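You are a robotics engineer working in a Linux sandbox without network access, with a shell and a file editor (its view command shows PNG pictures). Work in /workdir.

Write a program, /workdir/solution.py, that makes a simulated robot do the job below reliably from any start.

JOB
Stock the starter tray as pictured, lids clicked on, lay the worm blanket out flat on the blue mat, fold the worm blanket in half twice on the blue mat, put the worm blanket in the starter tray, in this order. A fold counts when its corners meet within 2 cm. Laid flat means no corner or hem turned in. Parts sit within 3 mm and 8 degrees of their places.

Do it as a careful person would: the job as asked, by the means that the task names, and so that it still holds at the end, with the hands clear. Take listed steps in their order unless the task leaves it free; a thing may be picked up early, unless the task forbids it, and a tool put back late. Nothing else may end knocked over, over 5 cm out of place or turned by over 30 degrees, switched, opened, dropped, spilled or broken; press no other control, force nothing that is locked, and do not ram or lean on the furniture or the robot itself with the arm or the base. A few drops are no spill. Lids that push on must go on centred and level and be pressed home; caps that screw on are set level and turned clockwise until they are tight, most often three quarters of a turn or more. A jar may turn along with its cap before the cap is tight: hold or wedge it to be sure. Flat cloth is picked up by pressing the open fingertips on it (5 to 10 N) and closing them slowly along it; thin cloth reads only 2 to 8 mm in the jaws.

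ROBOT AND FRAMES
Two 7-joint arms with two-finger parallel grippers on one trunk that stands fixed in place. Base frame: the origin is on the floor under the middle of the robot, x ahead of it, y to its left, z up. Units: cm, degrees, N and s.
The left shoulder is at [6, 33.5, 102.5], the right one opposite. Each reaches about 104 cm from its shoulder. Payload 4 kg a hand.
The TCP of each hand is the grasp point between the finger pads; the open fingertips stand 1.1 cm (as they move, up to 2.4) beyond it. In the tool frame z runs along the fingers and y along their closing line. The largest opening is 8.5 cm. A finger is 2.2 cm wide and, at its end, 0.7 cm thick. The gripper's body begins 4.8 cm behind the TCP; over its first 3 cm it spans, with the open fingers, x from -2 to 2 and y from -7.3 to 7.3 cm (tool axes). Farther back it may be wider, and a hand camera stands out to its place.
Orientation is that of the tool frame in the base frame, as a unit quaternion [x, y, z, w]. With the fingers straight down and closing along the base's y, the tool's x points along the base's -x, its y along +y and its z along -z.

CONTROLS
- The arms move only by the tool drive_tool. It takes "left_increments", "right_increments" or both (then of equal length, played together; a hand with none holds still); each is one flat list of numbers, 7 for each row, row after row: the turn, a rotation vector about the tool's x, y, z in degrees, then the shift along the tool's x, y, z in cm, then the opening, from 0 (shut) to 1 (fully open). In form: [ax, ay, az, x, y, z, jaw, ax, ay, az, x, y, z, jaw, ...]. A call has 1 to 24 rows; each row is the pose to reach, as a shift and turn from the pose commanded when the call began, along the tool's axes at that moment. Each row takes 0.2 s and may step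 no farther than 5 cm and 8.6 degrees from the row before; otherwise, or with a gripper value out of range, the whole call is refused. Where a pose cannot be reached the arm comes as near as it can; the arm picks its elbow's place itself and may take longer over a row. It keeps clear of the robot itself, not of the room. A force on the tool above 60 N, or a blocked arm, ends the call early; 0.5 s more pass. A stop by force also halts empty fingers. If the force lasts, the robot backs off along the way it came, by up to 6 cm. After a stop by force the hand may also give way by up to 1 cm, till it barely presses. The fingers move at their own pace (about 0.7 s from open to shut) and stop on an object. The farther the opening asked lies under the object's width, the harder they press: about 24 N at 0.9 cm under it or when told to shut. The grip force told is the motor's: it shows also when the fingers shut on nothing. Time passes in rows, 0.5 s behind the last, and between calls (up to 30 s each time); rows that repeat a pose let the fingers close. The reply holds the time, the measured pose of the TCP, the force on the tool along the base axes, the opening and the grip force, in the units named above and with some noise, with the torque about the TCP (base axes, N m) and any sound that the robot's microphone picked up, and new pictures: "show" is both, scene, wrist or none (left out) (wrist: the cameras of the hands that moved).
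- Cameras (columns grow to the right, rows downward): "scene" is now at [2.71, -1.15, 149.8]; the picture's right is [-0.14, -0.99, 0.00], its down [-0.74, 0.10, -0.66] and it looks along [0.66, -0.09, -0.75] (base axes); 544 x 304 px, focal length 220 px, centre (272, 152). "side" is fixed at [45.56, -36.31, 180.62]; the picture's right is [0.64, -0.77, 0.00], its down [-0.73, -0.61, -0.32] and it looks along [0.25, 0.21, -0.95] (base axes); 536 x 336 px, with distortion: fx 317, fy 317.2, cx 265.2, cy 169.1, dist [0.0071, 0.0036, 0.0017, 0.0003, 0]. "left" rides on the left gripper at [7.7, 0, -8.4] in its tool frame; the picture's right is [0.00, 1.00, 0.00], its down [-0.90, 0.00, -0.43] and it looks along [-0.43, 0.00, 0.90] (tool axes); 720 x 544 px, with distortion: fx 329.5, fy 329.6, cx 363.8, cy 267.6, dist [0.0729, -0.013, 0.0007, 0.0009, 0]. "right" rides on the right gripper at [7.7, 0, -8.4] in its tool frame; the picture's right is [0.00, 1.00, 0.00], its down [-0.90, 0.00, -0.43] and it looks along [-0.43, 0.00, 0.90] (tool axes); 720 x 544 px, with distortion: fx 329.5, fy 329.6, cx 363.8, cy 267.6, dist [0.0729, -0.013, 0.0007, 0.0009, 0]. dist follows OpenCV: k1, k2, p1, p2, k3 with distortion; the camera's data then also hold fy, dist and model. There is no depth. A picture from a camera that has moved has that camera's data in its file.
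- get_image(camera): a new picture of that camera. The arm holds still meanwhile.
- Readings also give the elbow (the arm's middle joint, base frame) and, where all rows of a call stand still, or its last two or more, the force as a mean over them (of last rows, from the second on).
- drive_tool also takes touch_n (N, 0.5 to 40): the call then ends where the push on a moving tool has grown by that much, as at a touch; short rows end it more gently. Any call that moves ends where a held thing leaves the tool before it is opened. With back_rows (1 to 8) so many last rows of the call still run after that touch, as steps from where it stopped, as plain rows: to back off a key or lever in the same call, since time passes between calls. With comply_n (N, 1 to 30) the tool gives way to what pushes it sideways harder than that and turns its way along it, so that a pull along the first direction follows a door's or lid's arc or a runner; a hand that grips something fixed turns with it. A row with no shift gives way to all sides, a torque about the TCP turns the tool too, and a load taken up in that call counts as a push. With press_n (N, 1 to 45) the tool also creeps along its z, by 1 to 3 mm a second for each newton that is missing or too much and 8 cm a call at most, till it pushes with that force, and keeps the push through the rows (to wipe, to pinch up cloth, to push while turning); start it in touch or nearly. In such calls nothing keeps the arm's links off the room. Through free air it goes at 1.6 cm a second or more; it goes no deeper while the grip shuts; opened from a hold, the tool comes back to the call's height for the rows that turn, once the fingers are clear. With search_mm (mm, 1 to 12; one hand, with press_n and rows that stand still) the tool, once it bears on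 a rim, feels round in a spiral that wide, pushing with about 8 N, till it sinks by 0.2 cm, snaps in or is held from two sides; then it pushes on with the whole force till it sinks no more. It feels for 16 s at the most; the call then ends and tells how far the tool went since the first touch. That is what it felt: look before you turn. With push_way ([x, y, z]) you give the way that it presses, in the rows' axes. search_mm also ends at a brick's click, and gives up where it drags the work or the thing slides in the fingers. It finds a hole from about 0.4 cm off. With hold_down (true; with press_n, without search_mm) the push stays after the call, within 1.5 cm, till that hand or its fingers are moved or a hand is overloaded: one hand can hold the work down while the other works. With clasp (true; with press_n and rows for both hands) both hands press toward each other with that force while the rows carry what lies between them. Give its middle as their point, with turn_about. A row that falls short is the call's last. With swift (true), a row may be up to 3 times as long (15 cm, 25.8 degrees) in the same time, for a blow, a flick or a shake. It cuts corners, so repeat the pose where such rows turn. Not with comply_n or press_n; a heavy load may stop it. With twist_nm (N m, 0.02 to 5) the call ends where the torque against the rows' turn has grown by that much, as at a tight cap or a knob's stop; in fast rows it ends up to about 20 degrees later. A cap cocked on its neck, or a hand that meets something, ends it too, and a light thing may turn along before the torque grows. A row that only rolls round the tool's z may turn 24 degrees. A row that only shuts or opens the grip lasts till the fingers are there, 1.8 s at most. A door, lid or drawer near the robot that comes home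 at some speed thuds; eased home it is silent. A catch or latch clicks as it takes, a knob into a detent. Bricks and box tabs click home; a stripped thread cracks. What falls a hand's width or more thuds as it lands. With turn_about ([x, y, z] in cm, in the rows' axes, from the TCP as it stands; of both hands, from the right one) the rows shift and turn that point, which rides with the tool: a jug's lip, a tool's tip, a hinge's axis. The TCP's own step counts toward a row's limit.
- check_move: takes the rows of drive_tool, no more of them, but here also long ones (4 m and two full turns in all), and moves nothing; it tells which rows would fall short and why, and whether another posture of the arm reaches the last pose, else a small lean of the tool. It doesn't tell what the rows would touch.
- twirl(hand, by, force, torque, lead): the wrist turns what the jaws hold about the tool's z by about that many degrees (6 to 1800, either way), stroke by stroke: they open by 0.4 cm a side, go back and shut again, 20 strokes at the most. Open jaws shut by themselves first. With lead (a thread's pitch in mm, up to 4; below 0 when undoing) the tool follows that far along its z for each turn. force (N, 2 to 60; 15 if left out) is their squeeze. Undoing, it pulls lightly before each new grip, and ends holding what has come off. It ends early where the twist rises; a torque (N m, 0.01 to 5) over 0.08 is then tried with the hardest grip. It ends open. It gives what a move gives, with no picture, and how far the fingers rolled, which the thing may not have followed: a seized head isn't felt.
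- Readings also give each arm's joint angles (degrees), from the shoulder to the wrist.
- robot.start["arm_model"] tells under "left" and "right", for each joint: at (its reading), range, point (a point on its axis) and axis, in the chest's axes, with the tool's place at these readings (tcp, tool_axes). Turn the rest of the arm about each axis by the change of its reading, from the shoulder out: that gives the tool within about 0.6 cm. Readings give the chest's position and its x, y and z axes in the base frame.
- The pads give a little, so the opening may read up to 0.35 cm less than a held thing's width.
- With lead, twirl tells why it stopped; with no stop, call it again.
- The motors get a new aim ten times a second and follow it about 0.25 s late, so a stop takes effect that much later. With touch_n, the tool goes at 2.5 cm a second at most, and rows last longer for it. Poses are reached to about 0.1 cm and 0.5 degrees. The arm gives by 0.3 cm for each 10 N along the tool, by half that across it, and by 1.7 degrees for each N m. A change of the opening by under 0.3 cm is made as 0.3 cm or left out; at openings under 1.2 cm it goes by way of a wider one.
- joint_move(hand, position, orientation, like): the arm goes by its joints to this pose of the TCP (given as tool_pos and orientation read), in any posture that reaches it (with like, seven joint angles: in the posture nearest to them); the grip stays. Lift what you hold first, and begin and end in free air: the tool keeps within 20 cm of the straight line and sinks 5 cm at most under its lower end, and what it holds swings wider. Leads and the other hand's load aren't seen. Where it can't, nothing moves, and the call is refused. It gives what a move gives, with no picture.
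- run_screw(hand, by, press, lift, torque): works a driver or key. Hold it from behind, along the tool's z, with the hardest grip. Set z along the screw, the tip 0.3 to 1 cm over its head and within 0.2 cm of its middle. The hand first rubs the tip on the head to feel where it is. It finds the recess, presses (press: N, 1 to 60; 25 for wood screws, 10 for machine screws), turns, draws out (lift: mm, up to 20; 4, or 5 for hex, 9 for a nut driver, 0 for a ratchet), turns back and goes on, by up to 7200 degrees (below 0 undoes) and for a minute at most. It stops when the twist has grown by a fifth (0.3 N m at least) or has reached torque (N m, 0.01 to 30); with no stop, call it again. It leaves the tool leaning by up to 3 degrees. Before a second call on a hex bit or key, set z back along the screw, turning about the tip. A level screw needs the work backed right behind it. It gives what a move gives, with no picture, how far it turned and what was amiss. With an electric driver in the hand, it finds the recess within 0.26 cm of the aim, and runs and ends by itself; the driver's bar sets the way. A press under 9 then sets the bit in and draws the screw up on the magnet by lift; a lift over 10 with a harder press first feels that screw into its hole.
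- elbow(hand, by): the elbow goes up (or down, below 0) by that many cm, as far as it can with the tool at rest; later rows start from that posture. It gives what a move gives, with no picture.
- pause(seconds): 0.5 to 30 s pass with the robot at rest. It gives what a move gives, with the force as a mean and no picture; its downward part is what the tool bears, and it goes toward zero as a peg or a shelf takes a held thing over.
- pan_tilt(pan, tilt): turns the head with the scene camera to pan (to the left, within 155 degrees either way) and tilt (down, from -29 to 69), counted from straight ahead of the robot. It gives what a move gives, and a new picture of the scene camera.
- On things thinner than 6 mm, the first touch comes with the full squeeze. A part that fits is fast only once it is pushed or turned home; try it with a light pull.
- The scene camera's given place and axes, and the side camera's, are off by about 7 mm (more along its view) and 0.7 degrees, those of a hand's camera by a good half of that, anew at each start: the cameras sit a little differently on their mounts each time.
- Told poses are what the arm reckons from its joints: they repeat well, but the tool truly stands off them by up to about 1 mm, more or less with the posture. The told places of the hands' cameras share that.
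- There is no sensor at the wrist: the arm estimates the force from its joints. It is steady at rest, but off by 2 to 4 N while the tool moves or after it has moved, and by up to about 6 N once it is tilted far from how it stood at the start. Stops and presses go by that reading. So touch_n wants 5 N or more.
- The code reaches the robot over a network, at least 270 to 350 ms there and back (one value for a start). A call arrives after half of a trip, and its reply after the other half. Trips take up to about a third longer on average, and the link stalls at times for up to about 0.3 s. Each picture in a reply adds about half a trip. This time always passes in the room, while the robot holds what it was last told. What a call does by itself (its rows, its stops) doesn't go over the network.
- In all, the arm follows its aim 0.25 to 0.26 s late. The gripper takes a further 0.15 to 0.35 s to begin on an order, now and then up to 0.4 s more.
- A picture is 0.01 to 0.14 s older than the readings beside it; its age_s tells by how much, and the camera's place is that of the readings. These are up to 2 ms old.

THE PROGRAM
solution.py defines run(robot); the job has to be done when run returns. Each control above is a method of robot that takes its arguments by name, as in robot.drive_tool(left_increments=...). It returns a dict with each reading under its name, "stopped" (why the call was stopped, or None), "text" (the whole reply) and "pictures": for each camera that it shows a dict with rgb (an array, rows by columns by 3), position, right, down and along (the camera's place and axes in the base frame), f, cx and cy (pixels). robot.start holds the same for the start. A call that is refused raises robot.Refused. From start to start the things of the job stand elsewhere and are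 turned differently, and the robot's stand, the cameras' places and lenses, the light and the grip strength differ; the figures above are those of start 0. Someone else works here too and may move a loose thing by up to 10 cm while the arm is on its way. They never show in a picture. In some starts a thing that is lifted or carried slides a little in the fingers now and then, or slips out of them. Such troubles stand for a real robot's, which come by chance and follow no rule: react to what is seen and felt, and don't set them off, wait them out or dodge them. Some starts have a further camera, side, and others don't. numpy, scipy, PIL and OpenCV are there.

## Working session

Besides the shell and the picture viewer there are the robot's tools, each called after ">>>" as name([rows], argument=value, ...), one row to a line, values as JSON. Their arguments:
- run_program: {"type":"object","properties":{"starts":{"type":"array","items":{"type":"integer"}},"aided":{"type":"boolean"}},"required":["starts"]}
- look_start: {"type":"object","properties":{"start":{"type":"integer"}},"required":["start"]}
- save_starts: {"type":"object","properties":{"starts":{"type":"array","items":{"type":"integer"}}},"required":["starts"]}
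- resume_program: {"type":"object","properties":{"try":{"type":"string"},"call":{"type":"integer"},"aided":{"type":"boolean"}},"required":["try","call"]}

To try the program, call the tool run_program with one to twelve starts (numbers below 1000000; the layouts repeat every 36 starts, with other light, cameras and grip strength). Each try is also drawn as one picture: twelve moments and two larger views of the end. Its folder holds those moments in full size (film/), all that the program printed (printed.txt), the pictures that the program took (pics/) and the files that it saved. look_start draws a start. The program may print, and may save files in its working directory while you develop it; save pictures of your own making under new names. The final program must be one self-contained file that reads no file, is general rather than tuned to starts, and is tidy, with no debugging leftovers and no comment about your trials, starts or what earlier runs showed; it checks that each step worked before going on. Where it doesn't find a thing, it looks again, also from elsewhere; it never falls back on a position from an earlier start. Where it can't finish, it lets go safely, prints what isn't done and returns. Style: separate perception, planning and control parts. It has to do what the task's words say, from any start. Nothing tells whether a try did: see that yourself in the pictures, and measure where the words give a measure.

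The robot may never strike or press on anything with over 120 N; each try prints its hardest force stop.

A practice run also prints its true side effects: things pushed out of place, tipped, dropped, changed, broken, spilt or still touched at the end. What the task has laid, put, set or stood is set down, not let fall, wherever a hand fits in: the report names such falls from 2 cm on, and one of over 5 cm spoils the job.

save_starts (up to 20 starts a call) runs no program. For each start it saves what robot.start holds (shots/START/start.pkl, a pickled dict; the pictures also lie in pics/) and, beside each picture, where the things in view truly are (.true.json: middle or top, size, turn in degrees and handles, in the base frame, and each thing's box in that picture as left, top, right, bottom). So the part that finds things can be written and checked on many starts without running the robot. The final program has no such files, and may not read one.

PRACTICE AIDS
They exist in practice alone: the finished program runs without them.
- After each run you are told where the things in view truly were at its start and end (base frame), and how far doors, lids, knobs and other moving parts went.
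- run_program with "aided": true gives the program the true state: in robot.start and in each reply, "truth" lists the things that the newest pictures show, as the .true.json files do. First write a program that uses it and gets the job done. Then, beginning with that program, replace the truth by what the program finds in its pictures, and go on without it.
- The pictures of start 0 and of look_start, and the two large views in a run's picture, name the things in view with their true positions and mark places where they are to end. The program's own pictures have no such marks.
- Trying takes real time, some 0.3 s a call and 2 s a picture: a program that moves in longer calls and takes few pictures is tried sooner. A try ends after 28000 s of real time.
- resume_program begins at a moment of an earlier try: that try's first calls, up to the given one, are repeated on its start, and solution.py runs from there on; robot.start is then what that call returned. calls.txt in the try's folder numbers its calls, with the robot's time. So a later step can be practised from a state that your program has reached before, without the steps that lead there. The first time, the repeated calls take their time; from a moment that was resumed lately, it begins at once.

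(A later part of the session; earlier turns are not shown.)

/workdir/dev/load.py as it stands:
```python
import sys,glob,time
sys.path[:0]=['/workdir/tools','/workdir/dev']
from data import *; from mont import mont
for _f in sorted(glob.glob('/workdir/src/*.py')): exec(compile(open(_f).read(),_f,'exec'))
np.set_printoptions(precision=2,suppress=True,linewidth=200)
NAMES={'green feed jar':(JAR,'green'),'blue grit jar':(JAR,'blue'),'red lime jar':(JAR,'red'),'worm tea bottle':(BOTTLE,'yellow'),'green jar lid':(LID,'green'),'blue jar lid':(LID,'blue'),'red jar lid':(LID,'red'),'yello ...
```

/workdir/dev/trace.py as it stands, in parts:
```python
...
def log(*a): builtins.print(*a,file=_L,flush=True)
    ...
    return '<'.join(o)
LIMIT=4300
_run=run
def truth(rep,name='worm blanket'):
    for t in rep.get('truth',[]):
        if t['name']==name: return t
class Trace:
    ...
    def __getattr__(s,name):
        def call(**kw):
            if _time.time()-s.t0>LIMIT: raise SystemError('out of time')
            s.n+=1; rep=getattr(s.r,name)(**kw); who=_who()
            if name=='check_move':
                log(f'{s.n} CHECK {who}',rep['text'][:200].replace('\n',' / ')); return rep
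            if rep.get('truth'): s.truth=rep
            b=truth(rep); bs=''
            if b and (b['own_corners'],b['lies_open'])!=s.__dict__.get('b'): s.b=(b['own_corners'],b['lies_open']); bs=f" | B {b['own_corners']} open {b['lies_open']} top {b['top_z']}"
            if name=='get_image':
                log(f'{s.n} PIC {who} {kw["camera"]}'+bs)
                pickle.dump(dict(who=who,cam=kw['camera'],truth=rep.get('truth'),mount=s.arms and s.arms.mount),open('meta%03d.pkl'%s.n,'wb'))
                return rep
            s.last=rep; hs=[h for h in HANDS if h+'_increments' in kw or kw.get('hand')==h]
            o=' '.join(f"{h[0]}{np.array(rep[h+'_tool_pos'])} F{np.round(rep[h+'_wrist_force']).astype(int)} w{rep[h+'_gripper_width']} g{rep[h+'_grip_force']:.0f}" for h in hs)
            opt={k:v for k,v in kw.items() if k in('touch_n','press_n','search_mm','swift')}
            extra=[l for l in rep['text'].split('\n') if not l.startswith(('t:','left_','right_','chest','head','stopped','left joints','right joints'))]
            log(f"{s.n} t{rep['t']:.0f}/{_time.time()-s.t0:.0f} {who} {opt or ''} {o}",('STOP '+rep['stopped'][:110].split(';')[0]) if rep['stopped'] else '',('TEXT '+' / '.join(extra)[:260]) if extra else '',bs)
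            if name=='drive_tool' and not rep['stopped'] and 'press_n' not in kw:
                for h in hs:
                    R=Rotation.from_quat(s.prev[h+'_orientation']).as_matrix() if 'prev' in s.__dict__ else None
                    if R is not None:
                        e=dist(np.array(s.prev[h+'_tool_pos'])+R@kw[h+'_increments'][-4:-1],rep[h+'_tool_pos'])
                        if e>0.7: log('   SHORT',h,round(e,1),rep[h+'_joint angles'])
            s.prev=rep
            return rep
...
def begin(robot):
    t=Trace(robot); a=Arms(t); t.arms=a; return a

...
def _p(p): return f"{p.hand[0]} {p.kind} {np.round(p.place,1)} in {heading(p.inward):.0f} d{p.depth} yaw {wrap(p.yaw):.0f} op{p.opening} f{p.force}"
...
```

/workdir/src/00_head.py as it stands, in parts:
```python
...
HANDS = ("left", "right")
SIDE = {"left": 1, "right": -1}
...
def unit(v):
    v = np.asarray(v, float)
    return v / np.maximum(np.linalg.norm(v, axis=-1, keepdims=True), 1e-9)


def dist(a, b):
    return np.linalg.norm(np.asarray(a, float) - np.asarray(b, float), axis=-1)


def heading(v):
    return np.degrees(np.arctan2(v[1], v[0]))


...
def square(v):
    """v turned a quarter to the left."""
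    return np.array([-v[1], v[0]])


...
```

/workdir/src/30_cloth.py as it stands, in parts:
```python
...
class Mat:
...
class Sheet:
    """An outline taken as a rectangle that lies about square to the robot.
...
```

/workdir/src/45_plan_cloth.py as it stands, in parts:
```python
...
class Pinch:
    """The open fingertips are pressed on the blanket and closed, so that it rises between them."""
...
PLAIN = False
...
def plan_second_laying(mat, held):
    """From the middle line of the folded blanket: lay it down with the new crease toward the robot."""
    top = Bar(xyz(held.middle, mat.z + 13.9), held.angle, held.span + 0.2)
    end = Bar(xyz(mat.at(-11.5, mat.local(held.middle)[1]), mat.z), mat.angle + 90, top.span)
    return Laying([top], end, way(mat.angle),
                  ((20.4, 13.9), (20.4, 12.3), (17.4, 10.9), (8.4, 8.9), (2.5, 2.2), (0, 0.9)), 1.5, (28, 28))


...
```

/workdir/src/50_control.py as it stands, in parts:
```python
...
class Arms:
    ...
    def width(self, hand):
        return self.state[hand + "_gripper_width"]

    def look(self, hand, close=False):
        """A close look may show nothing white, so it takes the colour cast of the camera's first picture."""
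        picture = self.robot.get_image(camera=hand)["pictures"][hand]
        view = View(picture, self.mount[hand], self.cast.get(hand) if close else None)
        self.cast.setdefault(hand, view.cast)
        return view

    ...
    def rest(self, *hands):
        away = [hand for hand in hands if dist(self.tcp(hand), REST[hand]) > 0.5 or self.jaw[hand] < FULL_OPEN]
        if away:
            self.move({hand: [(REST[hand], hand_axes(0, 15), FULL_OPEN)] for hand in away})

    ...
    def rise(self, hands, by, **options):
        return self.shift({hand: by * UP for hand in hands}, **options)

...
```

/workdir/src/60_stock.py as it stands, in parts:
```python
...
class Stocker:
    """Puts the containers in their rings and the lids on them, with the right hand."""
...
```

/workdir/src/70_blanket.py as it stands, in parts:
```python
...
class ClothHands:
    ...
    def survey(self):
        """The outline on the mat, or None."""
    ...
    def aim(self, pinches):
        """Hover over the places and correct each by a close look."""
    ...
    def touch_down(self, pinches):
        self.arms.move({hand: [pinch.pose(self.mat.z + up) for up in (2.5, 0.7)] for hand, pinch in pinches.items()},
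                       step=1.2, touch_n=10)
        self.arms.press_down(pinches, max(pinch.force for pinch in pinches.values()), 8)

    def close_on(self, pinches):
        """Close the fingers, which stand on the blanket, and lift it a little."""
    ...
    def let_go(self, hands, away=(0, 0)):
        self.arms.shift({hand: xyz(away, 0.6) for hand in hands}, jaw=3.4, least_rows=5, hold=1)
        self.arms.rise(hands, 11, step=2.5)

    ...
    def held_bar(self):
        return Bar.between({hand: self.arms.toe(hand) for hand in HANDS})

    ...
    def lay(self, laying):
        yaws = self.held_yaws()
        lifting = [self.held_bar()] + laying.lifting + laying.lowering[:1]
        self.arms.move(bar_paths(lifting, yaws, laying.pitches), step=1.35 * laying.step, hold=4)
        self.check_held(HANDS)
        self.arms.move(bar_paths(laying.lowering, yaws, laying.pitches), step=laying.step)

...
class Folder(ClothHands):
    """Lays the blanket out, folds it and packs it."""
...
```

```bash
cd /workdir; grep -A3 "^@ MAT" runs/031_start59/log.txt | head -4; sed -n '/@ FOLD_ACROSS/,/@ FOLD_AGAIN/p' runs/031_start59/log.txt | head -40 | cut -c1-170; cat dev/build.sh; cat dev/mock.py | head -60
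```

```text
@ MAT Mat(centre=array([71.45,  9.49]), half=array([17.94, 21.43]), angle=np.float64(0.008291140626994518), z=np.float64(74.12513837557795)) {'left': array([-0.04, -0.03, -0.54,  0.31,  0.68,  0.03]), 'right': array([-0.09, -0.03, -0.5 , -0.04,  0.23, -0.2 ])} {'green': array([ 85.6 , -42.76,  74.28]), 'blue': array([ 80.49, -42.77,  74.28]), 'red': array([ 75.38, -42.76,  74.28]), 'yellow': array([ 70.27, -42.77,  74.28])} 73.92513837557794
22 t54/72 survey:1567<lay_flat<work  l[ 63.    11.01 108.98] F[1 0 1] w8.52 g0   
23 PIC survey:1567<lay_flat<work left
TRUE survey [[69.8, 5.5, 74.3], [65.8, -9.2, 74.3], [66.5, 2.5, 80.0], [75.0, 13.3, 74.3]] open 0.22 top 80.8 dist [15.2, 13.0, 14.9, 9.4, 7.2, 24.3]
@ FOLD_ACROSS t243 call 91
92 t246/1038 fold_across:1876<work<run  l[ 71.94  14.02 102.14] F[0 0 2] w8.52 g0   
@ aim l edge [81.7 10.4] in -179 d2.0 yaw 1 op4.0 f9 | r edge [54.7  9.7] in 1 d1.3 yaw 1 op4.0 f9
93 t250/1042 aim:1585<take<fold_across  l[79.76 10.24 80.54] F[ 1 -1  1] w3.96 g0 r[56.35  9.6  80.54] F[-1  4 -2] w4.03 g0   
94 PIC aim:1592<take<fold_across left
@ edge [81.69 10.36] -> [81.71 10.36]
95 PIC aim:1592<take<fold_across right
@ edge [54.73  9.69] -> [54.57  9.69]
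96 t253/1049 touch_down:1602<take<fold_across {'touch_n': 10} l[79.61 10.29 77.2 ] F[1 1 1] w3.96 g0 r[56.03  9.64 77.28] F[ 0  2 -2] w4.03 g0   
97 t255/1056 touch_down:1604<take<fold_across {'press_n': 9} l[79.7  10.26 76.84] F[-2  2  8] w4.01 g1 r[56.05  9.71 76.71] F[-3  0  9] w4.13 g3   
@ close [81.7 10.4] | [54.6  9.7]
98 t259/1070 close_on:1610<take<fold_across {'press_n': 9} l[80.    9.99 76.97] F[-2 -1  8] w0.19 g43 r[56.05 10.17 76.89] F[-3  6 10] w0.19 g43    | B [[82.2, 27.1, 74.3
99 t261/1076 close_on:1611<take<fold_across  l[79.8  10.35 77.03] F[0 0 1] w0.19 g43 r[55.91  9.8  76.9 ] F[1 6 2] w0.19 g43    | B [[82.2, 27.1, 74.3], [82.2, -6.6, 74.7
   SHORT left 0.9 [21.6, 62.7, 1.1, 61.1, 18.8, 31.3, -37.3]
   SHORT right 1.0 [53.4, 54.3, 10.4, 79.5, 14.4, 31.7, -58.4]
@ held l[80.  10.4 74.4] w0.19 r[55.8  9.8 74.3] w0.19
TRUE pinched [[82.2, 27.1, 74.3], [82.2, -6.6, 74.7], [54.7, -7.2, 74.3], [54.4, 27.2, 74.3]] open 0.93 top 75.7 dist [33.7, 27.5, 34.4, 27.8, 44.0, 43.8]
100 t266/1100 lay:1671<fold_across<work  l[81.3  18.73 95.58] F[1 2 2] w0.19 g43 r[56.71 18.76 95.35] F[ 0  3 -2] w0.19 g43    | B [[83.0, 19.6, 75.6], [82.6, 17.3, 76.2]
101 t272/1122 lay:1673<fold_across<work  l[80.84 -2.19 77.64] F[0 2 1] w0.19 g43 r[56.63 -2.37 77.56] F[-1  3 -1] w0.19 g43    | B [[83.0, 15.0, 74.3], [83.0, 14.5, 74.3]
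TRUE laid [[83.0, 15.0, 74.3], [83.0, 14.5, 74.3], [55.3, 14.7, 74.3], [55.2, 14.8, 74.4]] open 0.49 top 76.3 dist [0.5, 27.7, 0.2, 27.8, 27.7, 27.8]
@ laid l[80.9 -2.4 75. ] w0.19 r[56.4 -2.4 74.9] w0.19
102 t274/1129 let_go:1631<fold_across<work  l[80.9  -3.5  78.22] F[1 2 1] w3.36 g0 r[56.72 -3.6  78.18] F[-2  3  0] w3.36 g0    | B [[83.0, 14.9, 74.3], [83.0, 14.5, 74.3
103 t276/1131 let_go:1632<fold_across<work  l[80.84 -3.43 89.24] F[1 2 1] w3.36 g0 r[56.6  -3.6  89.24] F[-1  2 -3] w3.36 g0   
@ VAR plain False
@ FOLD_AGAIN t276 call 103
@ FOLD_ACROSS t576 call 211
212 t579/2290 fold_across:1876<work<run  l[ 72.04  14.06 102.2 ] F[2 2 1] w8.52 g0   
@ aim l edge [82. 11.] in -180 d2.0 yaw 0 op4.0 f9 | r edge [54.8 10.9] in 0 d1.3 yaw 0 op4.0 f9
213 t583/2295 aim:1585<take<fold_across  l[79.98 10.86 80.68] F[1 0 2] w4.01 g0 r[56.28 10.75 80.39] F[ 0  2 -3] w3.96 g0   
214 PIC aim:1592<take<fold_across left
@ edge [82.05 10.98] -> [82.27 10.98]
215 PIC aim:1592<take<fold_across right
@ edge [54.77 10.9 ] -> [54.61 10.9 ]
216 t586/2303 touch_down:1602<take<fold_across {'touch_n': 10} l[80.21 10.9  77.27] F[-1  1  2] w4.01 g0 r[56.09 10.94 77.3 ] F[0 2 0] w3.96 g0    | B [[82.0, 29.0, 74.3]
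217 t589/2310 touch_down:1604<take<fold_across {'press_n': 9} l[80.26 10.89 76.81] F[-4  2  9] w4.01 g1 r[56.11 10.99 76.73] F[-4 -1 10] w4.03 g2    | B [[81.9, 29.0, 74.
@ close [82.3 11. ] | [54.6 10.9]
218 t593/2326 close_on:1610<take<fold_across {'press_n': 9} l[80.54 10.65 76.97] F[-2 -2 10] w0.19 g42 r[56.04 11.43 76.87] F[0 6 9] w0.24 g43    | B [[82.6, 27.8, 74.3],
219 t594/2335 close_on:1611<take<fold_across  l[80.45 10.85 76.99] F[ 1 -2  3] w0.19 g43 r[55.92 11.13 76.89] F[0 5 1] w0.19 g44    | B [[82.6, 27.7, 74.3], [81.7, -6.5, 
   SHORT left 0.9 [7.5, 67.2, -31.4, 59.4, 59.2, 41.4, -55.2]
   SHORT right 0.9 [51.0, 55.4, 4.2, 75.9, 22.3, 35.8, -65.4]
#!/bin/bash
# dev build: all source parts, the trace, and an experiment
cd /workdir; cat src/*.py dev/trace.py "$@" > solution.py; python -c "import ast;ast.parse(open('solution.py').read())"
# kinematic stand-in that draws a scripted blanket; only to catch slips in the code
import sys,os,pickle,numpy as np,cv2
from scipy.spatial.transform import Rotation as Rot
os.makedirs('/tmp/mock',exist_ok=True); os.chdir('/tmp/mock')
G={}; exec(compile(open('/workdir/solution.py').read(),'solution.py','exec'),G)
SH={'f1s':[(57,-4),(80.2,-4),(80.2,14.4),(57,14.4)],'tail':[(62,2),(68,18),(62,30),(56,18)],'tailr':[(62,8),(68,-8),(62,-16),(56,-8)],'heap':[(60,0),(63,-3),(70,2),(74,10),(68,18),(61,14)],'strip':[(60,-13),(65,5),(60,27),(54,8)],'tri':[(56,-15),(75,0),(68,6),(74,14),(56,26)],
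 'skew':[(55,-10),(81,-10),(80,26),(62,25),(55,15)],'near':[(55.7,-9),(82.9,-9),(82.9,28.2),(57.4,26.6)],'flat':[(55.7,-9),(82.9,-9),(82.9,28.2),(55.7,28.2)],'f1':[(55,-4),(82.2,-4),(82.2,14.4),(55,14.4)],'f2':[(58.6,-4),(72,-4),(72,14.4),(58.6,14.4)],'bay':[(71.5,-35.5),(84.8,-35.5),(84.8,-17),(71.5,-17)]}
class R:
    class Refused(Exception): pass
    def __init__(s,seq):
        s.p={'left':np.array([52.85,12.69,100.75]),'right':np.array([44.,-31,104])}; s.R={h:Rot.from_quat([0,1,0,0]).as_matrix() for h in s.p}; s.j={h:8.5 for h in s.p}; s.t=0; s.seq=list(seq); s.cur=seq[0]; s.start=s.rep(); s.worst=0
    def rep(s):
        d=dict(t=s.t,stopped=None,text='t: 0')
        for h in s.p: d.update({h+'_tool_pos':np.round(s.p[h],2).tolist(),h+'_orientation':Rot.from_matrix(s.R[h]).as_quat().tolist(),h+'_wrist_force':[0,0,0],h+'_gripper_width':round(max(s.j[h],0.3),2),h+'_grip_force':0,h+'_joint angles':[0]*7})
        c=SH[s.cur]; d['truth']=[dict(name='worm blanket',own_corners=[[*c[i%len(c)],74.3] for i in (2,2,3,3)],lies_open=1,top_z=75)]
        return d
    def joint_move(s,hand,position,orientation,like=None): s.p[hand]=np.array(position,float); s.R[hand]=Rot.from_quat(orientation).as_matrix(); return s.rep()
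    def check_move(s,**k): return dict(text='every row is in reach')
    def pause(s,seconds): return s.rep()
    def drive_tool(s,**k):
        for h in s.p:
            if h+'_increments' in k:
                a=np.array(k[h+'_increments']).reshape(-1,7); assert 1<=len(a)<=24; b=np.vstack([np.zeros(7),a])
                assert np.linalg.norm(np.diff(b[:,3:6],axis=0),axis=1).max()<=5.0
                r=Rot.from_rotvec(b[:,:3],degrees=True); assert np.degrees((r[:-1].inv()*r[1:]).magnitude()).max()<=8.6
                for row in a:
                    w=np.linalg.norm(s.p[h]+s.R[h]@row[3:6]-31*(s.R[h]@Rot.from_rotvec(row[:3],degrees=True).as_matrix())[:,2]-G['SHOULDER'][h])
                    if w>71.5: G['log']('   FAR',h,round(w,1),s.p[h]+s.R[h]@row[3:6])
                s.p[h]=s.p[h]+s.R[h]@a[-1,3:6]; s.R[h]=s.R[h]@r[-1].as_matrix(); s.j[h]=a[-1,6]*8.5
        s.t+=len(a)*0.2+1; return s.rep()
    def get_image(s,camera):
        if camera=='scene': return s.rep()
        h=camera; R=s.R[h]; d=dict(position=s.p[h]+R@[7.7,0,-8.4],right=R@[0,1,0],down=R@[-.9028,0,-.43],along=R@[-.43,0,.9028],f=329.5,cx=363.8,cy=267.6)
        f=sys._getframe()
        while f and f.f_code.co_name not in('survey','survey_bay','show_tail'): f=f.f_back
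        if f and s.seq: s.cur=s.seq.pop(0)
        if s.cur=='f1' and s.j['left']<1: s.cur='f1s'
        u,v=np.meshgrid(np.arange(720),np.arange(544)); ray=d['along']+((u-363.8)/329.5)[...,None]*d['right']+((v-267.6)/329.5)[...,None]*d['down']
        P=d['position']+ray*((74.2-d['position'][2])/np.minimum(ray[...,2],-.01))[...,None]
        T=np.full((1200,1400,3),200,np.uint8); g=lambda q:np.round((np.array(q,float)[:,::-1]-[-60,10])*10).astype(np.int32)
        cv2.fillPoly(T,[g([(53.5,-12),(89.5,-12),(89.5,31),(53.5,31)])],(50,90,160)); cv2.fillPoly(T,[g(SH[s.cur])],(170,125,80))
        d['rgb']=cv2.remap(T,((P[...,1]+60)*10).astype(np.float32),((P[...,0]-10)*10).astype(np.float32),1); r=s.rep(); r['pictures']={h:d}; return r
def stock(s): s.rings={c:np.array([x,-42.8,74.35]) for c,x in zip(G['KIT'],(85.7,80.6,75.5,70.4))}; s.filled={c:2 for c in s.rings}
G['Stocker'].stock=stock; G['Stocker'].follow_tray=lambda s:None
G['run'](R(sys.argv[1].split(',')))
```

```bash
cd /workdir
python - <<'E'
import re
s=open('/workdir/dev/trace.py').read()
s=s.replace("""F{np.round(rep[h+'_wrist_force']).astype(int)} w""","""F{np.round(rep[h+'_wrist_force']).astype(int)}{('T%s r%.2f'%(np.array(rep.get(h+'_torque',0)),np.degrees(Rotation.from_quat(rep[h+'_orientation']).as_matrix()[2,1]))) if DETAIL else ''} w""").replace("LIMIT=4300","LIMIT=4300; DETAIL=False")
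open('/workdir/dev/trace.py','w').write(s)
E
cat > exp/h0.py <<'E'
array=np.array; DETAIL=True
def restore(robot):
    a=begin(robot); st=Stocker(a); f=Folder(a,st)
    f.mat=Mat(array([71.45,9.49]),array([17.94,21.43]),0.008,74.125)
    a.mount={'left':array([-0.04,-0.03,-0.54,0.31,0.68,0.03]),'right':array([-0.09,-0.03,-0.5,-0.04,0.23,-0.2])}
    st.rings={'green':array([85.6,-42.76,74.28]),'blue':array([80.49,-42.77,74.28]),'red':array([75.38,-42.76,74.28]),'yellow':array([70.27,-42.77,74.28])}; st.table=73.925
    a.rest('right'); a.look('right'); return a,st,f
def TC(a): return np.array(truth(a.robot.truth)['own_corners'])
def pics(a,hands=HANDS): [a.look(h,True) for h in hands]
def pinch2(f,sh,hand,depth,force,opening=3.8,pitch=24,off=0,roll=0,shift=-0.15):
    across=unit(sh.left-sh.right)*SIDE[hand]; p=getattr(sh,hand)-0.25*square(unit(sh.left-sh.right))+[off,0]
    return Pinch(hand,'edge',p,-across,depth,heading(-across),pitch,opening,force=force,roll=roll,shift=shift)
def trial(f,P):
    a=f.arms; f.aim(P); c0=TC(a); f.touch_down(P); f.close_on(P); a.rise(P,1.3,hold=1); pics(a,P)
    log('@ TRIAL',[(_p(p),p.roll,p.shift,a.width(h)) for h,p in P.items()],'moved',np.round((TC(a)-c0)[:,:2],1).tolist())
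def finish(f):
    L=plan_second_laying(f.mat,f.held_bar()); f.lay(L); f.let_go(HANDS,-1.2*L.back); f.survey()
    c=TC(f.arms)[:,:2]; log('@ RESULT %.1f'%dist(c[:,None],c).max(),np.round(c-c.mean(0),1).tolist())
E
cat > exp/h1.py <<'E'
def main(robot):
    a,st,f=restore(robot); sh=Sheet(f.survey())
    trial(f,{'left':pinch2(f,sh,'left',1.3,26)})
    trial(f,{'right':pinch2(f,sh,'right',1.3,20,pitch=28)})
    finish(f)
E
dev/build.sh exp/h0.py exp/h1.py
```

```text
(no output)
```

>>> resume_program(try="031_start59", call=103, aided=true)

```text
start 59: the program ran to its end; ended at 344 s after 27 calls; force stops 0; side effects: none; picture: runs/032_start59/film.png
truly, at the start (base frame, cm): green feed jar middle [59.6, -14.8, 76.7], turned -45.0 degrees; blue grit jar middle [60.6, -26.7, 76.7], turned 88.0 degrees; red lime jar middle [52.9, -43.9, 76.7], turned 123.0 degrees; worm tea bottle middle [59.5, -44.0, 78.2], turned 104.0 degrees; green jar lid middle [54.7, -27.5, 74.7], turned 165.0 degrees; blue jar lid middle [59.9, -37.2, 74.7], turned 62.0 degrees; red jar lid middle [58.1, -21.2, 74.7], turned -87.0 degrees; yellow bottle cap middle [52.2, -19.1, 74.8], turned 87.0 degrees; worm blanket middle [70.7, 3.4, 76.4], its own corners [[69.8, 5.5, 74.3], [65.8, -9.2, 74.3], [66.5, 2.5, 80.0], [75.0, 13.3, 74.3]], 22% lying open; blue mat top [71.5, 9.5, 74.2], turned -90.0 degrees; starter tray top [78.0, -26.3, 74.4], turned -90.0 degrees; red bug viewer middle [57.5, 36.0, 76.0], turned -90.0 degrees; starter tray middle [78.0, -29.5, 75.5], turned -90.0 degrees; yellow bug viewer middle [57.5, 44.5, 76.0], turned -90.0 degrees; green t-shirt middle [76.2, 41.9, 76.6], its own corners (two of the hem, then the upper outer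 ends) [[78.0, 41.1, 74.1], [74.6, 47.0, 74.1], [72.4, 50.6, 74.5], [82.8, 34.6, 74.1]], the middle of its top edge [76.2, 53.4, 74.1], 23% lying open
truly, at the end (base frame, cm): green feed jar middle [55.2, -17.9, 76.7], turned -68.0 degrees; blue grit jar middle [60.6, -26.7, 76.7], turned 88.0 degrees; red lime jar middle [52.9, -43.9, 76.7], turned 123.0 degrees; worm tea bottle middle [59.5, -44.0, 78.2], turned 104.0 degrees; green jar lid middle [54.7, -27.5, 74.7], turned 165.0 degrees; blue jar lid middle [59.9, -37.2, 74.7], turned 62.0 degrees; red jar lid middle [58.1, -21.2, 74.7], turned -87.0 degrees; yellow bottle cap middle [52.2, -19.1, 74.8], turned 87.0 degrees; worm blanket middle [67.5, 3.8, 75.2], its own corners [[72.3, 15.0, 74.4], [77.5, 7.0, 74.3], [68.1, 4.9, 74.3], [71.0, 13.5, 74.8]], 33% lying open; blue mat top [71.5, 9.5, 74.2], turned -90.0 degrees; starter tray top [78.0, -26.3, 74.4], turned -90.0 degrees; starter tray middle [78.0, -29.5, 75.5], turned -90.0 degrees; red bug viewer middle [57.5, 36.0, 76.0], turned -90.0 degrees
```

```bash
cd /workdir; cut -c1-260 runs/032_start59/log.txt; python tools/show.py 032 59 '.' '1:9' 4 0.6
```

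```text
1 t278/3 rest:1215<restore<main  r[ 52.01 -22.   104.09] F[ 0  3 -3]T[-0.33 -0.06 -0.14] r0.03 w8.47 g0    | B [[83.0, 14.9, 74.3], [83.0, 14.5, 74.3], [55.3, 14.7, 74.3], [55.2, 14.8, 74.4]] open 0.51 top 75.3
2 PIC restore:2072<main<run right
3 t281/10 survey:1567<main<run  l[ 63.    11.09 108.91] F[1 0 1]T[-0.14  0.33 -0.06] r0.71 w8.52 g0   
4 PIC survey:1567<main<run left
TRUE survey [[83.0, 14.9, 74.3], [83.0, 14.5, 74.3], [55.3, 14.7, 74.3], [55.2, 14.8, 74.4]] open 0.51 top 75.3 dist [0.4, 27.7, 0.2, 27.8, 27.7, 27.8]
@ SEEN t281 cover 0.507 len [27.4, 18.7, 27.5, 18.6] skew 0.1 gap [0.4, 19.4] mis [18.6, 0.4, 13.6] at [69.1, 5.6] 0
@ aim l edge [69.2 15.1] in -90 d1.3 yaw -90 op3.8 f26
5 t286/17 aim:1585<trial<main  l[69.19 13.88 80.59] F[0 0 1]T[ 0.02 -0.29  0.09] r0.19 w3.79 g0   
6 PIC aim:1592<trial<main left
@ edge [69.24 15.06] -> [69.24 15.26]
7 t289/25 touch_down:1602<trial<main {'touch_n': 10} l[69.21 13.87 77.29] F[-1  1  1]T[-0.07 -0.23  0.09] r0.29 w3.79 g0   
8 t291/36 touch_down:1604<trial<main {'press_n': 26} l[69.36 13.86 76.85] F[-6  4 26]T[ 0.05  0.34 -0.06] r0.16 w3.96 g6   
@ close [69.2 15.3]
9 t296/60 close_on:1610<trial<main {'press_n': 26} l[69.45 13.78 76.99] F[-4  2 26]T[-0.08 -0.01 -0.08] r-0.57 w0.24 g43    | B [[81.6, 15.5, 74.3], [82.6, 14.6, 74.3], [55.3, 14.7, 74.5], [57.2, 15.7, 74.3]] open 0.49 top 75.7
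10 t297/70 close_on:1611<trial<main  l[69.44 13.78 77.  ] F[-1  0 15]T[-0.09 -0.12 -0.08] r-0.50 w0.24 g42    | B [[81.6, 15.6, 74.3], [82.6, 14.6, 74.3], [55.3, 14.7, 74.5], [57.2, 15.7, 74.3]] open 0.49 top 75.8
   SHORT left 0.9 [-17.0, 79.1, -69.3, 59.6, 49.3, 63.7, 57.8]
@ held l[69.5 13.8 74.4] w0.24 r[ 51.6 -22.  101.4] w8.47
TRUE pinched [[81.6, 15.6, 74.3], [82.6, 14.6, 74.3], [55.3, 14.7, 74.5], [57.2, 15.7, 74.3]] open 0.49 top 75.8 dist [1.4, 27.3, 2.2, 24.4, 26.3, 25.4]
11 t298/76 trial:2079<main<run  l[69.33 13.99 77.37] F[0 0 2]T[ 0.01 -0.05 -0.09] r-0.14 w0.19 g43    | B [[81.5, 15.7, 74.3], [82.6, 14.6, 74.3], [55.3, 14.7, 74.5], [57.2, 15.7, 74.3]] open 0.49 top 76.1
   SHORT left 1.0 [-16.9, 78.6, -69.2, 59.4, 48.9, 64.4, 57.8]
12 PIC pics:2074<trial<main left
@ TRIAL [('l edge [69.2 15.3] in -90 d1.3 yaw -90 op3.8 f26', 0, -0.15, 0.19)] moved [[-1.5, 0.8], [-0.4, 0.1], [0.0, 0.0], [2.0, 0.9]]
@ aim r edge [69.4 -3.6] in 90 d1.3 yaw 90 op3.8 f20
13 t303/100 aim:1585<trial<main  r[69.42 -2.49 80.56] F[ 0  2 -3]T[-0.16  0.09  0.09] r0.08 w3.79 g0    | B [[81.4, 15.7, 74.3], [82.6, 14.6, 74.3], [55.3, 14.7, 74.5], [57.2, 15.7, 74.3]] open 0.49 top 76.1
14 PIC aim:1592<trial<main right
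@ edge [69.35 -3.57] -> [69.35 -3.43]
15 t307/117 touch_down:1602<trial<main {'touch_n': 10} r[69.36 -2.24 77.41] F[-1  2 -3]T[-0.16 -0.08  0.34] r0.12 w3.79 g0    | B [[81.4, 15.8, 74.3], [82.6, 14.6, 74.3], [55.3, 14.7, 74.5], [57.2, 15.7, 74.3]] open 0.49 top 76.1
16 t309/131 touch_down:1604<trial<main {'press_n': 20} r[69.52 -2.24 76.77] F[-8 -2 20]T[-0.21  0.25  0.13] r0.28 w3.96 g6    | B [[81.4, 15.7, 74.3], [82.6, 14.6, 74.3], [55.3, 14.7, 74.5], [57.2, 15.7, 74.3]] open 0.49 top 76.1
@ close [69.4 -3.4]
17 t318/189 close_on:1610<trial<main {'press_n': 20} r[69.73 -2.11 76.92] F[-5  1 21]T[-0.1  -0.25 -0.02] r0.75 w0.31 g43    | B [[81.4, 15.6, 74.3], [82.5, 14.5, 74.3], [55.2, 14.0, 74.4], [56.9, 14.7, 74.3]] open 0.47 top 76.4
18 t320/199 close_on:1611<trial<main  r[69.54 -2.05 76.93] F[-1  5  9]T[-0.08 -0.04  0.  ] r0.45 w0.24 g43    | B [[81.4, 15.5, 74.3], [82.5, 14.4, 74.3], [55.2, 14.0, 74.4], [56.9, 14.7, 74.3]] open 0.47 top 76.4
   SHORT right 0.9 [4.2, 68.5, -27.5, 53.9, -2.0, 52.8, 77.9]
@ held l[69.3 14.1 74.8] w0.19 r[69.6 -1.9 74.3] w0.24
TRUE pinched [[81.4, 15.5, 74.3], [82.5, 14.4, 74.3], [55.2, 14.0, 74.4], [56.9, 14.7, 74.3]] open 0.47 top 76.4 dist [1.6, 27.3, 1.8, 24.5, 26.2, 25.6]
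19 t321/208 trial:2079<main<run  r[69.34 -2.3  77.36] F[ 0  3 -3]T[-0.1  -0.01  0.13] r-0.06 w0.19 g42    | B [[81.4, 15.4, 74.3], [82.5, 14.4, 74.3], [55.2, 14.0, 74.4], [56.9, 14.7, 74.3]] open 0.47 top 76.1
   SHORT right 0.9 [4.2, 68.0, -27.4, 54.0, -1.9, 53.6, 77.5]
20 PIC pics:2074<trial<main right
@ TRIAL [('r edge [69.4 -3.4] in 90 d1.3 yaw 90 op3.8 f20', 0, -0.15, 0.19)] moved [[0.0, -0.3], [-0.1, -0.2], [-0.1, -0.7], [-0.3, -1.0]]
21 t327/237 lay:1671<finish<main  l[79.87 14.32 90.53] F[ 0 -1  1]T[-0.13 -0.07  0.19] r-11.47 w0.19 g43 r[79.63 -2.42 90.59] F[-2  3 -3]T[ 0.19 -0.4   0.02] r14.75 w0.19 g43    | B [[80.3, 14.8, 75.8], [77.7, 8.7, 74.3], [68.1, 4.9, 74.4], [77.5, 14.0, 75.9]]
22 t331/260 lay:1673<finish<main  l[59.96 14.27 77.67] F[ 0 -2  2]T[-0.03 -0.19  0.12] r-0.28 w0.19 g43 r[60.07 -2.46 77.72] F[-1  4  0]T[ 0.02 -0.27  0.07] r0.59 w0.19 g43    | B [[72.4, 15.0, 74.4], [77.5, 7.1, 74.3], [68.1, 4.9, 74.3], [71.0, 13.5, 74.8]] o
TRUE laid [[72.4, 15.0, 74.4], [77.5, 7.1, 74.3], [68.1, 4.9, 74.3], [71.0, 13.5, 74.8]] open 0.3 top 78.7 dist [9.4, 9.7, 9.1, 2.1, 11.0, 9.1]
@ laid l[60.  14.1 75. ] w0.19 r[60.1 -2.3 75.1] w0.19
23 t333/269 let_go:1631<finish<main  l[58.79 14.3  78.19] F[-1  0  1]T[ 0.13 -0.14  0.07] r-0.14 w3.43 g0 r[58.87 -2.51 78.21] F[ 0  4 -1]T[-0.25 -0.13  0.24] r0.26 w3.41 g0    | B [[72.3, 15.0, 74.4], [77.5, 7.0, 74.3], [68.1, 4.9, 74.3], [71.0, 13.5, 74.8]] 
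24 t335/273 let_go:1632<finish<main  l[58.75 14.29 89.24] F[0 2 2]T[-0.06 -0.18 -0.01] r-0.26 w3.43 g0 r[58.86 -2.51 89.2 ] F[-1  0 -4]T[ 0.39 -0.24  0.07] r0.14 w3.41 g0    | B [[72.3, 15.0, 74.4], [77.5, 7.0, 74.3], [68.1, 4.9, 74.3], [71.0, 13.5, 74.8]] ope
25 t339/277 rest:1215<survey<finish  r[ 52.04 -22.03 103.9 ] F[ 0  2 -2]T[-0.29 -0.01  0.06] r-0.31 w8.52 g0   
26 t343/281 survey:1567<finish<main  l[ 62.98  11.07 108.94] F[0 1 0]T[ 0.02  0.07 -0.06] r0.02 w8.52 g0   
27 PIC survey:1567<finish<main left
TRUE survey [[72.3, 15.0, 74.4], [77.5, 7.0, 74.3], [68.1, 4.9, 74.3], [71.0, 13.5, 74.8]] open 0.33 top 78.3 dist [9.5, 9.6, 9.1, 2.0, 10.9, 9.2]
@ SEEN t343 cover 0.322 len [21.0, 18.7, 15.2, 23.1] skew 0.5 gap [7.8, 19.6] mis [18.5, 12.1, 7.1] at [66.9, 4.9] -1
@ RESULT 10.9 [[0.1, 4.9], [5.3, -3.1], [-4.1, -5.2], [-1.2, 3.4]]
```

View /workdir/v/a.png

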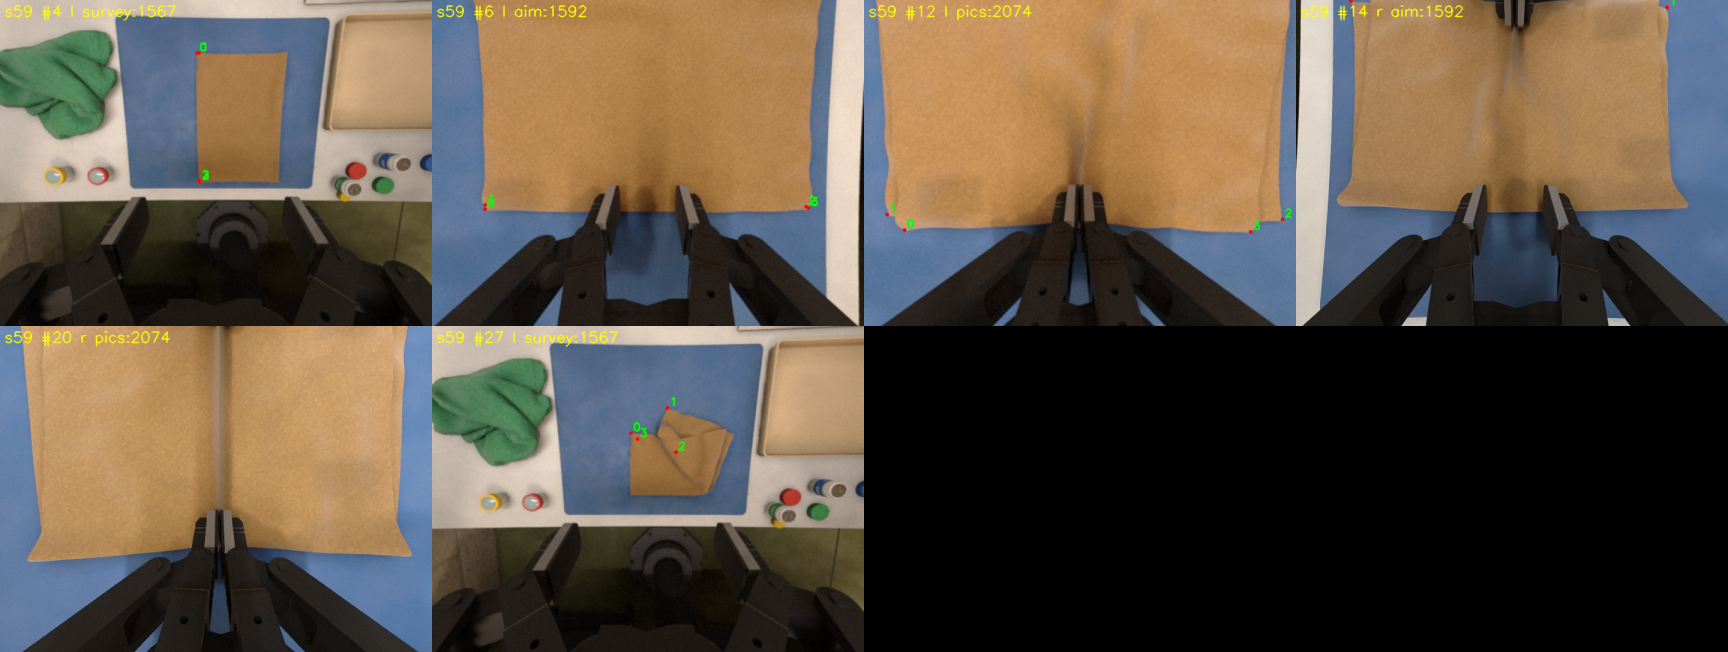

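```bash
cd /workdir; cat exp/v25.py exp/g1.py exp/g2.py | cut -c1-220; grep -E "^@ (DRAG|toes|held|breadth)|^TRUE (pressed|dragged|freed|pinched)" runs/026_start23/log.txt | cut -c1-150 | head -50
```

```text
import random
def main(robot):
    global corner_pinches
    rng=random.Random(int(100*robot.start["left_tool_pos"][0])); V={}
    stock=Stocker.stock
    def tolerant(s):
        try: stock(s)
        except Trouble as e: log('@ STOCK GAVE UP',e,s.filled)
    Stocker.stock=tolerant
    plain=corner_pinches
    def varied(hand,corner,clean=False):
        P=plain(hand,corner,clean)
        if clean:
            P[0]={'N1':P[0],'N0':replace(P[0],depth=0.4,pitch=0,opening=5.4,shift=1.3),'N2':replace(P[0],depth=1.6,pitch=20,opening=4.2)}[V['near']]
            P[1]=replace(P[1],depth=V['far'])
        return P
    corner_pinches=varied
    choose,spread,unpinch,close_on=Folder.choose_hem,Folder.spread,Folder.unpinch,Folder.close_on
    def choose_hem(s,o):
        V.update(near=rng.choice(['N1','N1','N2','N0']),far=rng.choice([1.9,1.6]),rel=rng.choice(['R1','R1','R0']),first=rng.choice(['free','free','held']))
        return choose(s,o)
    def spread2(s,P,body):
        log('@ VAR',V); s.unpinch=(lambda h:unpinch(s,h)) if V['rel']=='R1' else s.let_go
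        try: spread(s,P,body)
        finally: del s.unpinch
        if V['first']=='held': s.wipes=[-w for w in s.wipes]
    def close2(s,P):
        if sys._getframe(1).f_code.co_name=='take_both_hems': s.arms.look('left',True); log('@ rocked',_toes(s))
        close_on(s,P)
    Folder.choose_hem,Folder.spread,Folder.close_on=choose_hem,spread2,close2
    t=Trace(robot); _run(t); note(t.arms,'END')
    while t.folder.done==4 and 'mock' not in __import__('os').getcwd():
        t.folder.done=t.folder.openings=0; t.folder.work(); log('done'); note(t.arms,'END')
def main(robot):
    a,st,f=restore(robot); f.survey(); A=np.array
    def tops():
        c=TC(a)[:,:2]; return c[0],c[3]
    def corners(df,dn,force=4):
        F,N=tops(); drag(f,{'left':(F+[-1.3,-1.3],A(df)),'right':(N+[1.3,-1.3],A(dn))},force)
    drag(f,{'left':(A([79.5,0.5]),A([0,-1.8])),'right':(A([57.5,0.5]),A([0,-1.8]))},look=False); f.survey()
    corners((0,1.8),(0,1.8)); f.survey()
    corners((1.5,-0.6),(1.5,1.4)); f.survey()
    c=TC(a)[:,:2]; corners(c[1]-c[0],c[2]-c[3]); f.survey()
    side_fold(f); side_pack(f)
def main(robot):
    global plan_packet_pinches
    a,st,f=restore(robot); A=np.array
    f.fold_again(); sh=Sheet(f.survey())
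    def pull(dl,dr):
        sh=Sheet(f.survey()); S={}
        for h,d,far,near in(('left',dl,sh.far_left,sh.near_left),('right',dr,sh.far_right,sh.near_right)):
            S[h]=((far.place+[-2.6,0] if d>0 else near.place+[4,0])-[0,SIDE[h]*2.4],A([d,0]))
        drag(f,S)
    pull(-1.5,-1.5); pull(1.5,1.5); pull(1.2,-1.2); pull(-1.2,1.2)
    def plan_packet_pinches(sheet):
        across = unit(sheet.near_left.place - sheet.near_right.place)
        return {hand: Pinch(hand, "edge", corner.place - 2.8 * SIDE[hand] * across, -square(across), 0.1,
                        heading(-SIDE[hand] * across), 26, 5.0, shift=2.1, roll=9, aside=1.3 * SIDE[hand])
            for hand, corner in zip(HANDS, (sheet.near_left, sheet.near_right))}
    st.follow_tray=lambda:None; f.lies_as=lambda *x:True
    f.pack()
@ DRAG 4 {'left': ([79.5, 0.5], [0.0, -1.8]), 'right': ([57.5, 0.5], [0.0, -1.8])}
TRUE pressed [[82.2, 14.9, 74.3], [82.3, 14.5, 74.3], [54.8, 14.6, 74.3], [54.5, 14.7, 74.4]] open 0.51 top 75.4 dist [0.4, 27.5, 0.3, 27.7, 27.4, 27.
TRUE dragged [[81.5, 14.8, 74.4], [82.3, 14.5, 74.3], [54.8, 14.6, 74.3], [53.9, 13.0, 74.3]] open 0.51 top 76.0 dist [0.9, 27.5, 1.8, 27.7, 26.7, 28.
@ toes l[79.5 -1.3 74.6] w0.0 r[57.4 -1.2 74.3] w0.0
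TRUE freed [[81.3, 14.7, 74.5], [82.3, 14.5, 74.3], [54.8, 14.6, 74.3], [53.7, 12.7, 74.3]] open 0.51 top 76.2 dist [1.0, 27.5, 2.2, 27.7, 26.5, 28.7]
@ DRAG 4 {'left': ([80.0, 13.4], [0.0, 1.8]), 'right': ([55.0, 11.4], [0.0, 1.8])}
TRUE pressed [[81.3, 14.7, 74.5], [82.3, 14.5, 74.3], [54.8, 14.6, 74.3], [53.6, 12.8, 74.3]] open 0.51 top 76.2 dist [1.0, 27.5, 2.2, 27.8, 26.5, 28.
TRUE dragged [[81.5, 14.9, 74.5], [82.3, 14.5, 74.3], [54.7, 14.6, 74.3], [53.8, 14.4, 74.3]] open 0.51 top 75.4 dist [0.9, 27.6, 0.9, 27.7, 26.8, 28.
@ toes l[80.1 15.3 74.4] w0.0 r[55.1 13.1 74.4] w0.0
TRUE freed [[81.5, 14.9, 74.4], [82.3, 14.5, 74.3], [54.8, 14.6, 74.3], [53.9, 14.2, 74.3]] open 0.51 top 75.4 dist [0.9, 27.5, 1.0, 27.6, 26.7, 28.4]
@ DRAG 4 {'left': ([80.2, 13.6], [1.5, -0.6]), 'right': ([55.2, 12.9], [1.5, 1.4])}
TRUE pressed [[81.5, 14.9, 74.4], [82.3, 14.5, 74.3], [54.8, 14.6, 74.3], [53.9, 14.3, 74.3]] open 0.51 top 75.4 dist [0.9, 27.5, 0.9, 27.6, 26.7, 28.
TRUE dragged [[81.8, 14.8, 74.4], [82.3, 14.5, 74.3], [54.8, 14.6, 74.3], [55.3, 15.6, 74.3]] open 0.5 top 76.1 dist [0.6, 27.5, 1.1, 26.5, 27.0, 27.0
@ toes l[81.7 13.  74.4] w0.0 r[56.7 14.3 74.4] w0.0
TRUE freed [[81.7, 14.8, 74.4], [82.3, 14.5, 74.3], [54.8, 14.6, 74.3], [55.3, 15.3, 74.3]] open 0.51 top 76.1 dist [0.7, 27.5, 0.9, 26.4, 26.9, 27.0]
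@ DRAG 4 {'left': ([80.4, 13.5], [0.6, -0.3]), 'right': ([56.6, 14.0], [-0.5, -0.7])}
TRUE pressed [[81.7, 14.8, 74.4], [82.3, 14.5, 74.3], [54.8, 14.6, 74.3], [55.3, 15.5, 74.3]] open 0.51 top 76.1 dist [0.7, 27.5, 1.0, 26.4, 26.9, 27.
TRUE dragged [[81.8, 14.7, 74.4], [82.3, 14.5, 74.3], [54.8, 14.6, 74.3], [54.9, 15.0, 74.4]] open 0.5 top 75.8 dist [0.5, 27.5, 0.4, 26.9, 27.0, 27.4
@ toes l[80.9 13.2 74.5] w0.0 r[56.1 13.5 74.4] w0.0
TRUE freed [[81.8, 14.8, 74.4], [82.3, 14.5, 74.3], [54.8, 14.6, 74.3], [54.7, 14.7, 74.4]] open 0.5 top 75.7 dist [0.6, 27.5, 0.2, 27.1, 27.0, 27.6]
```

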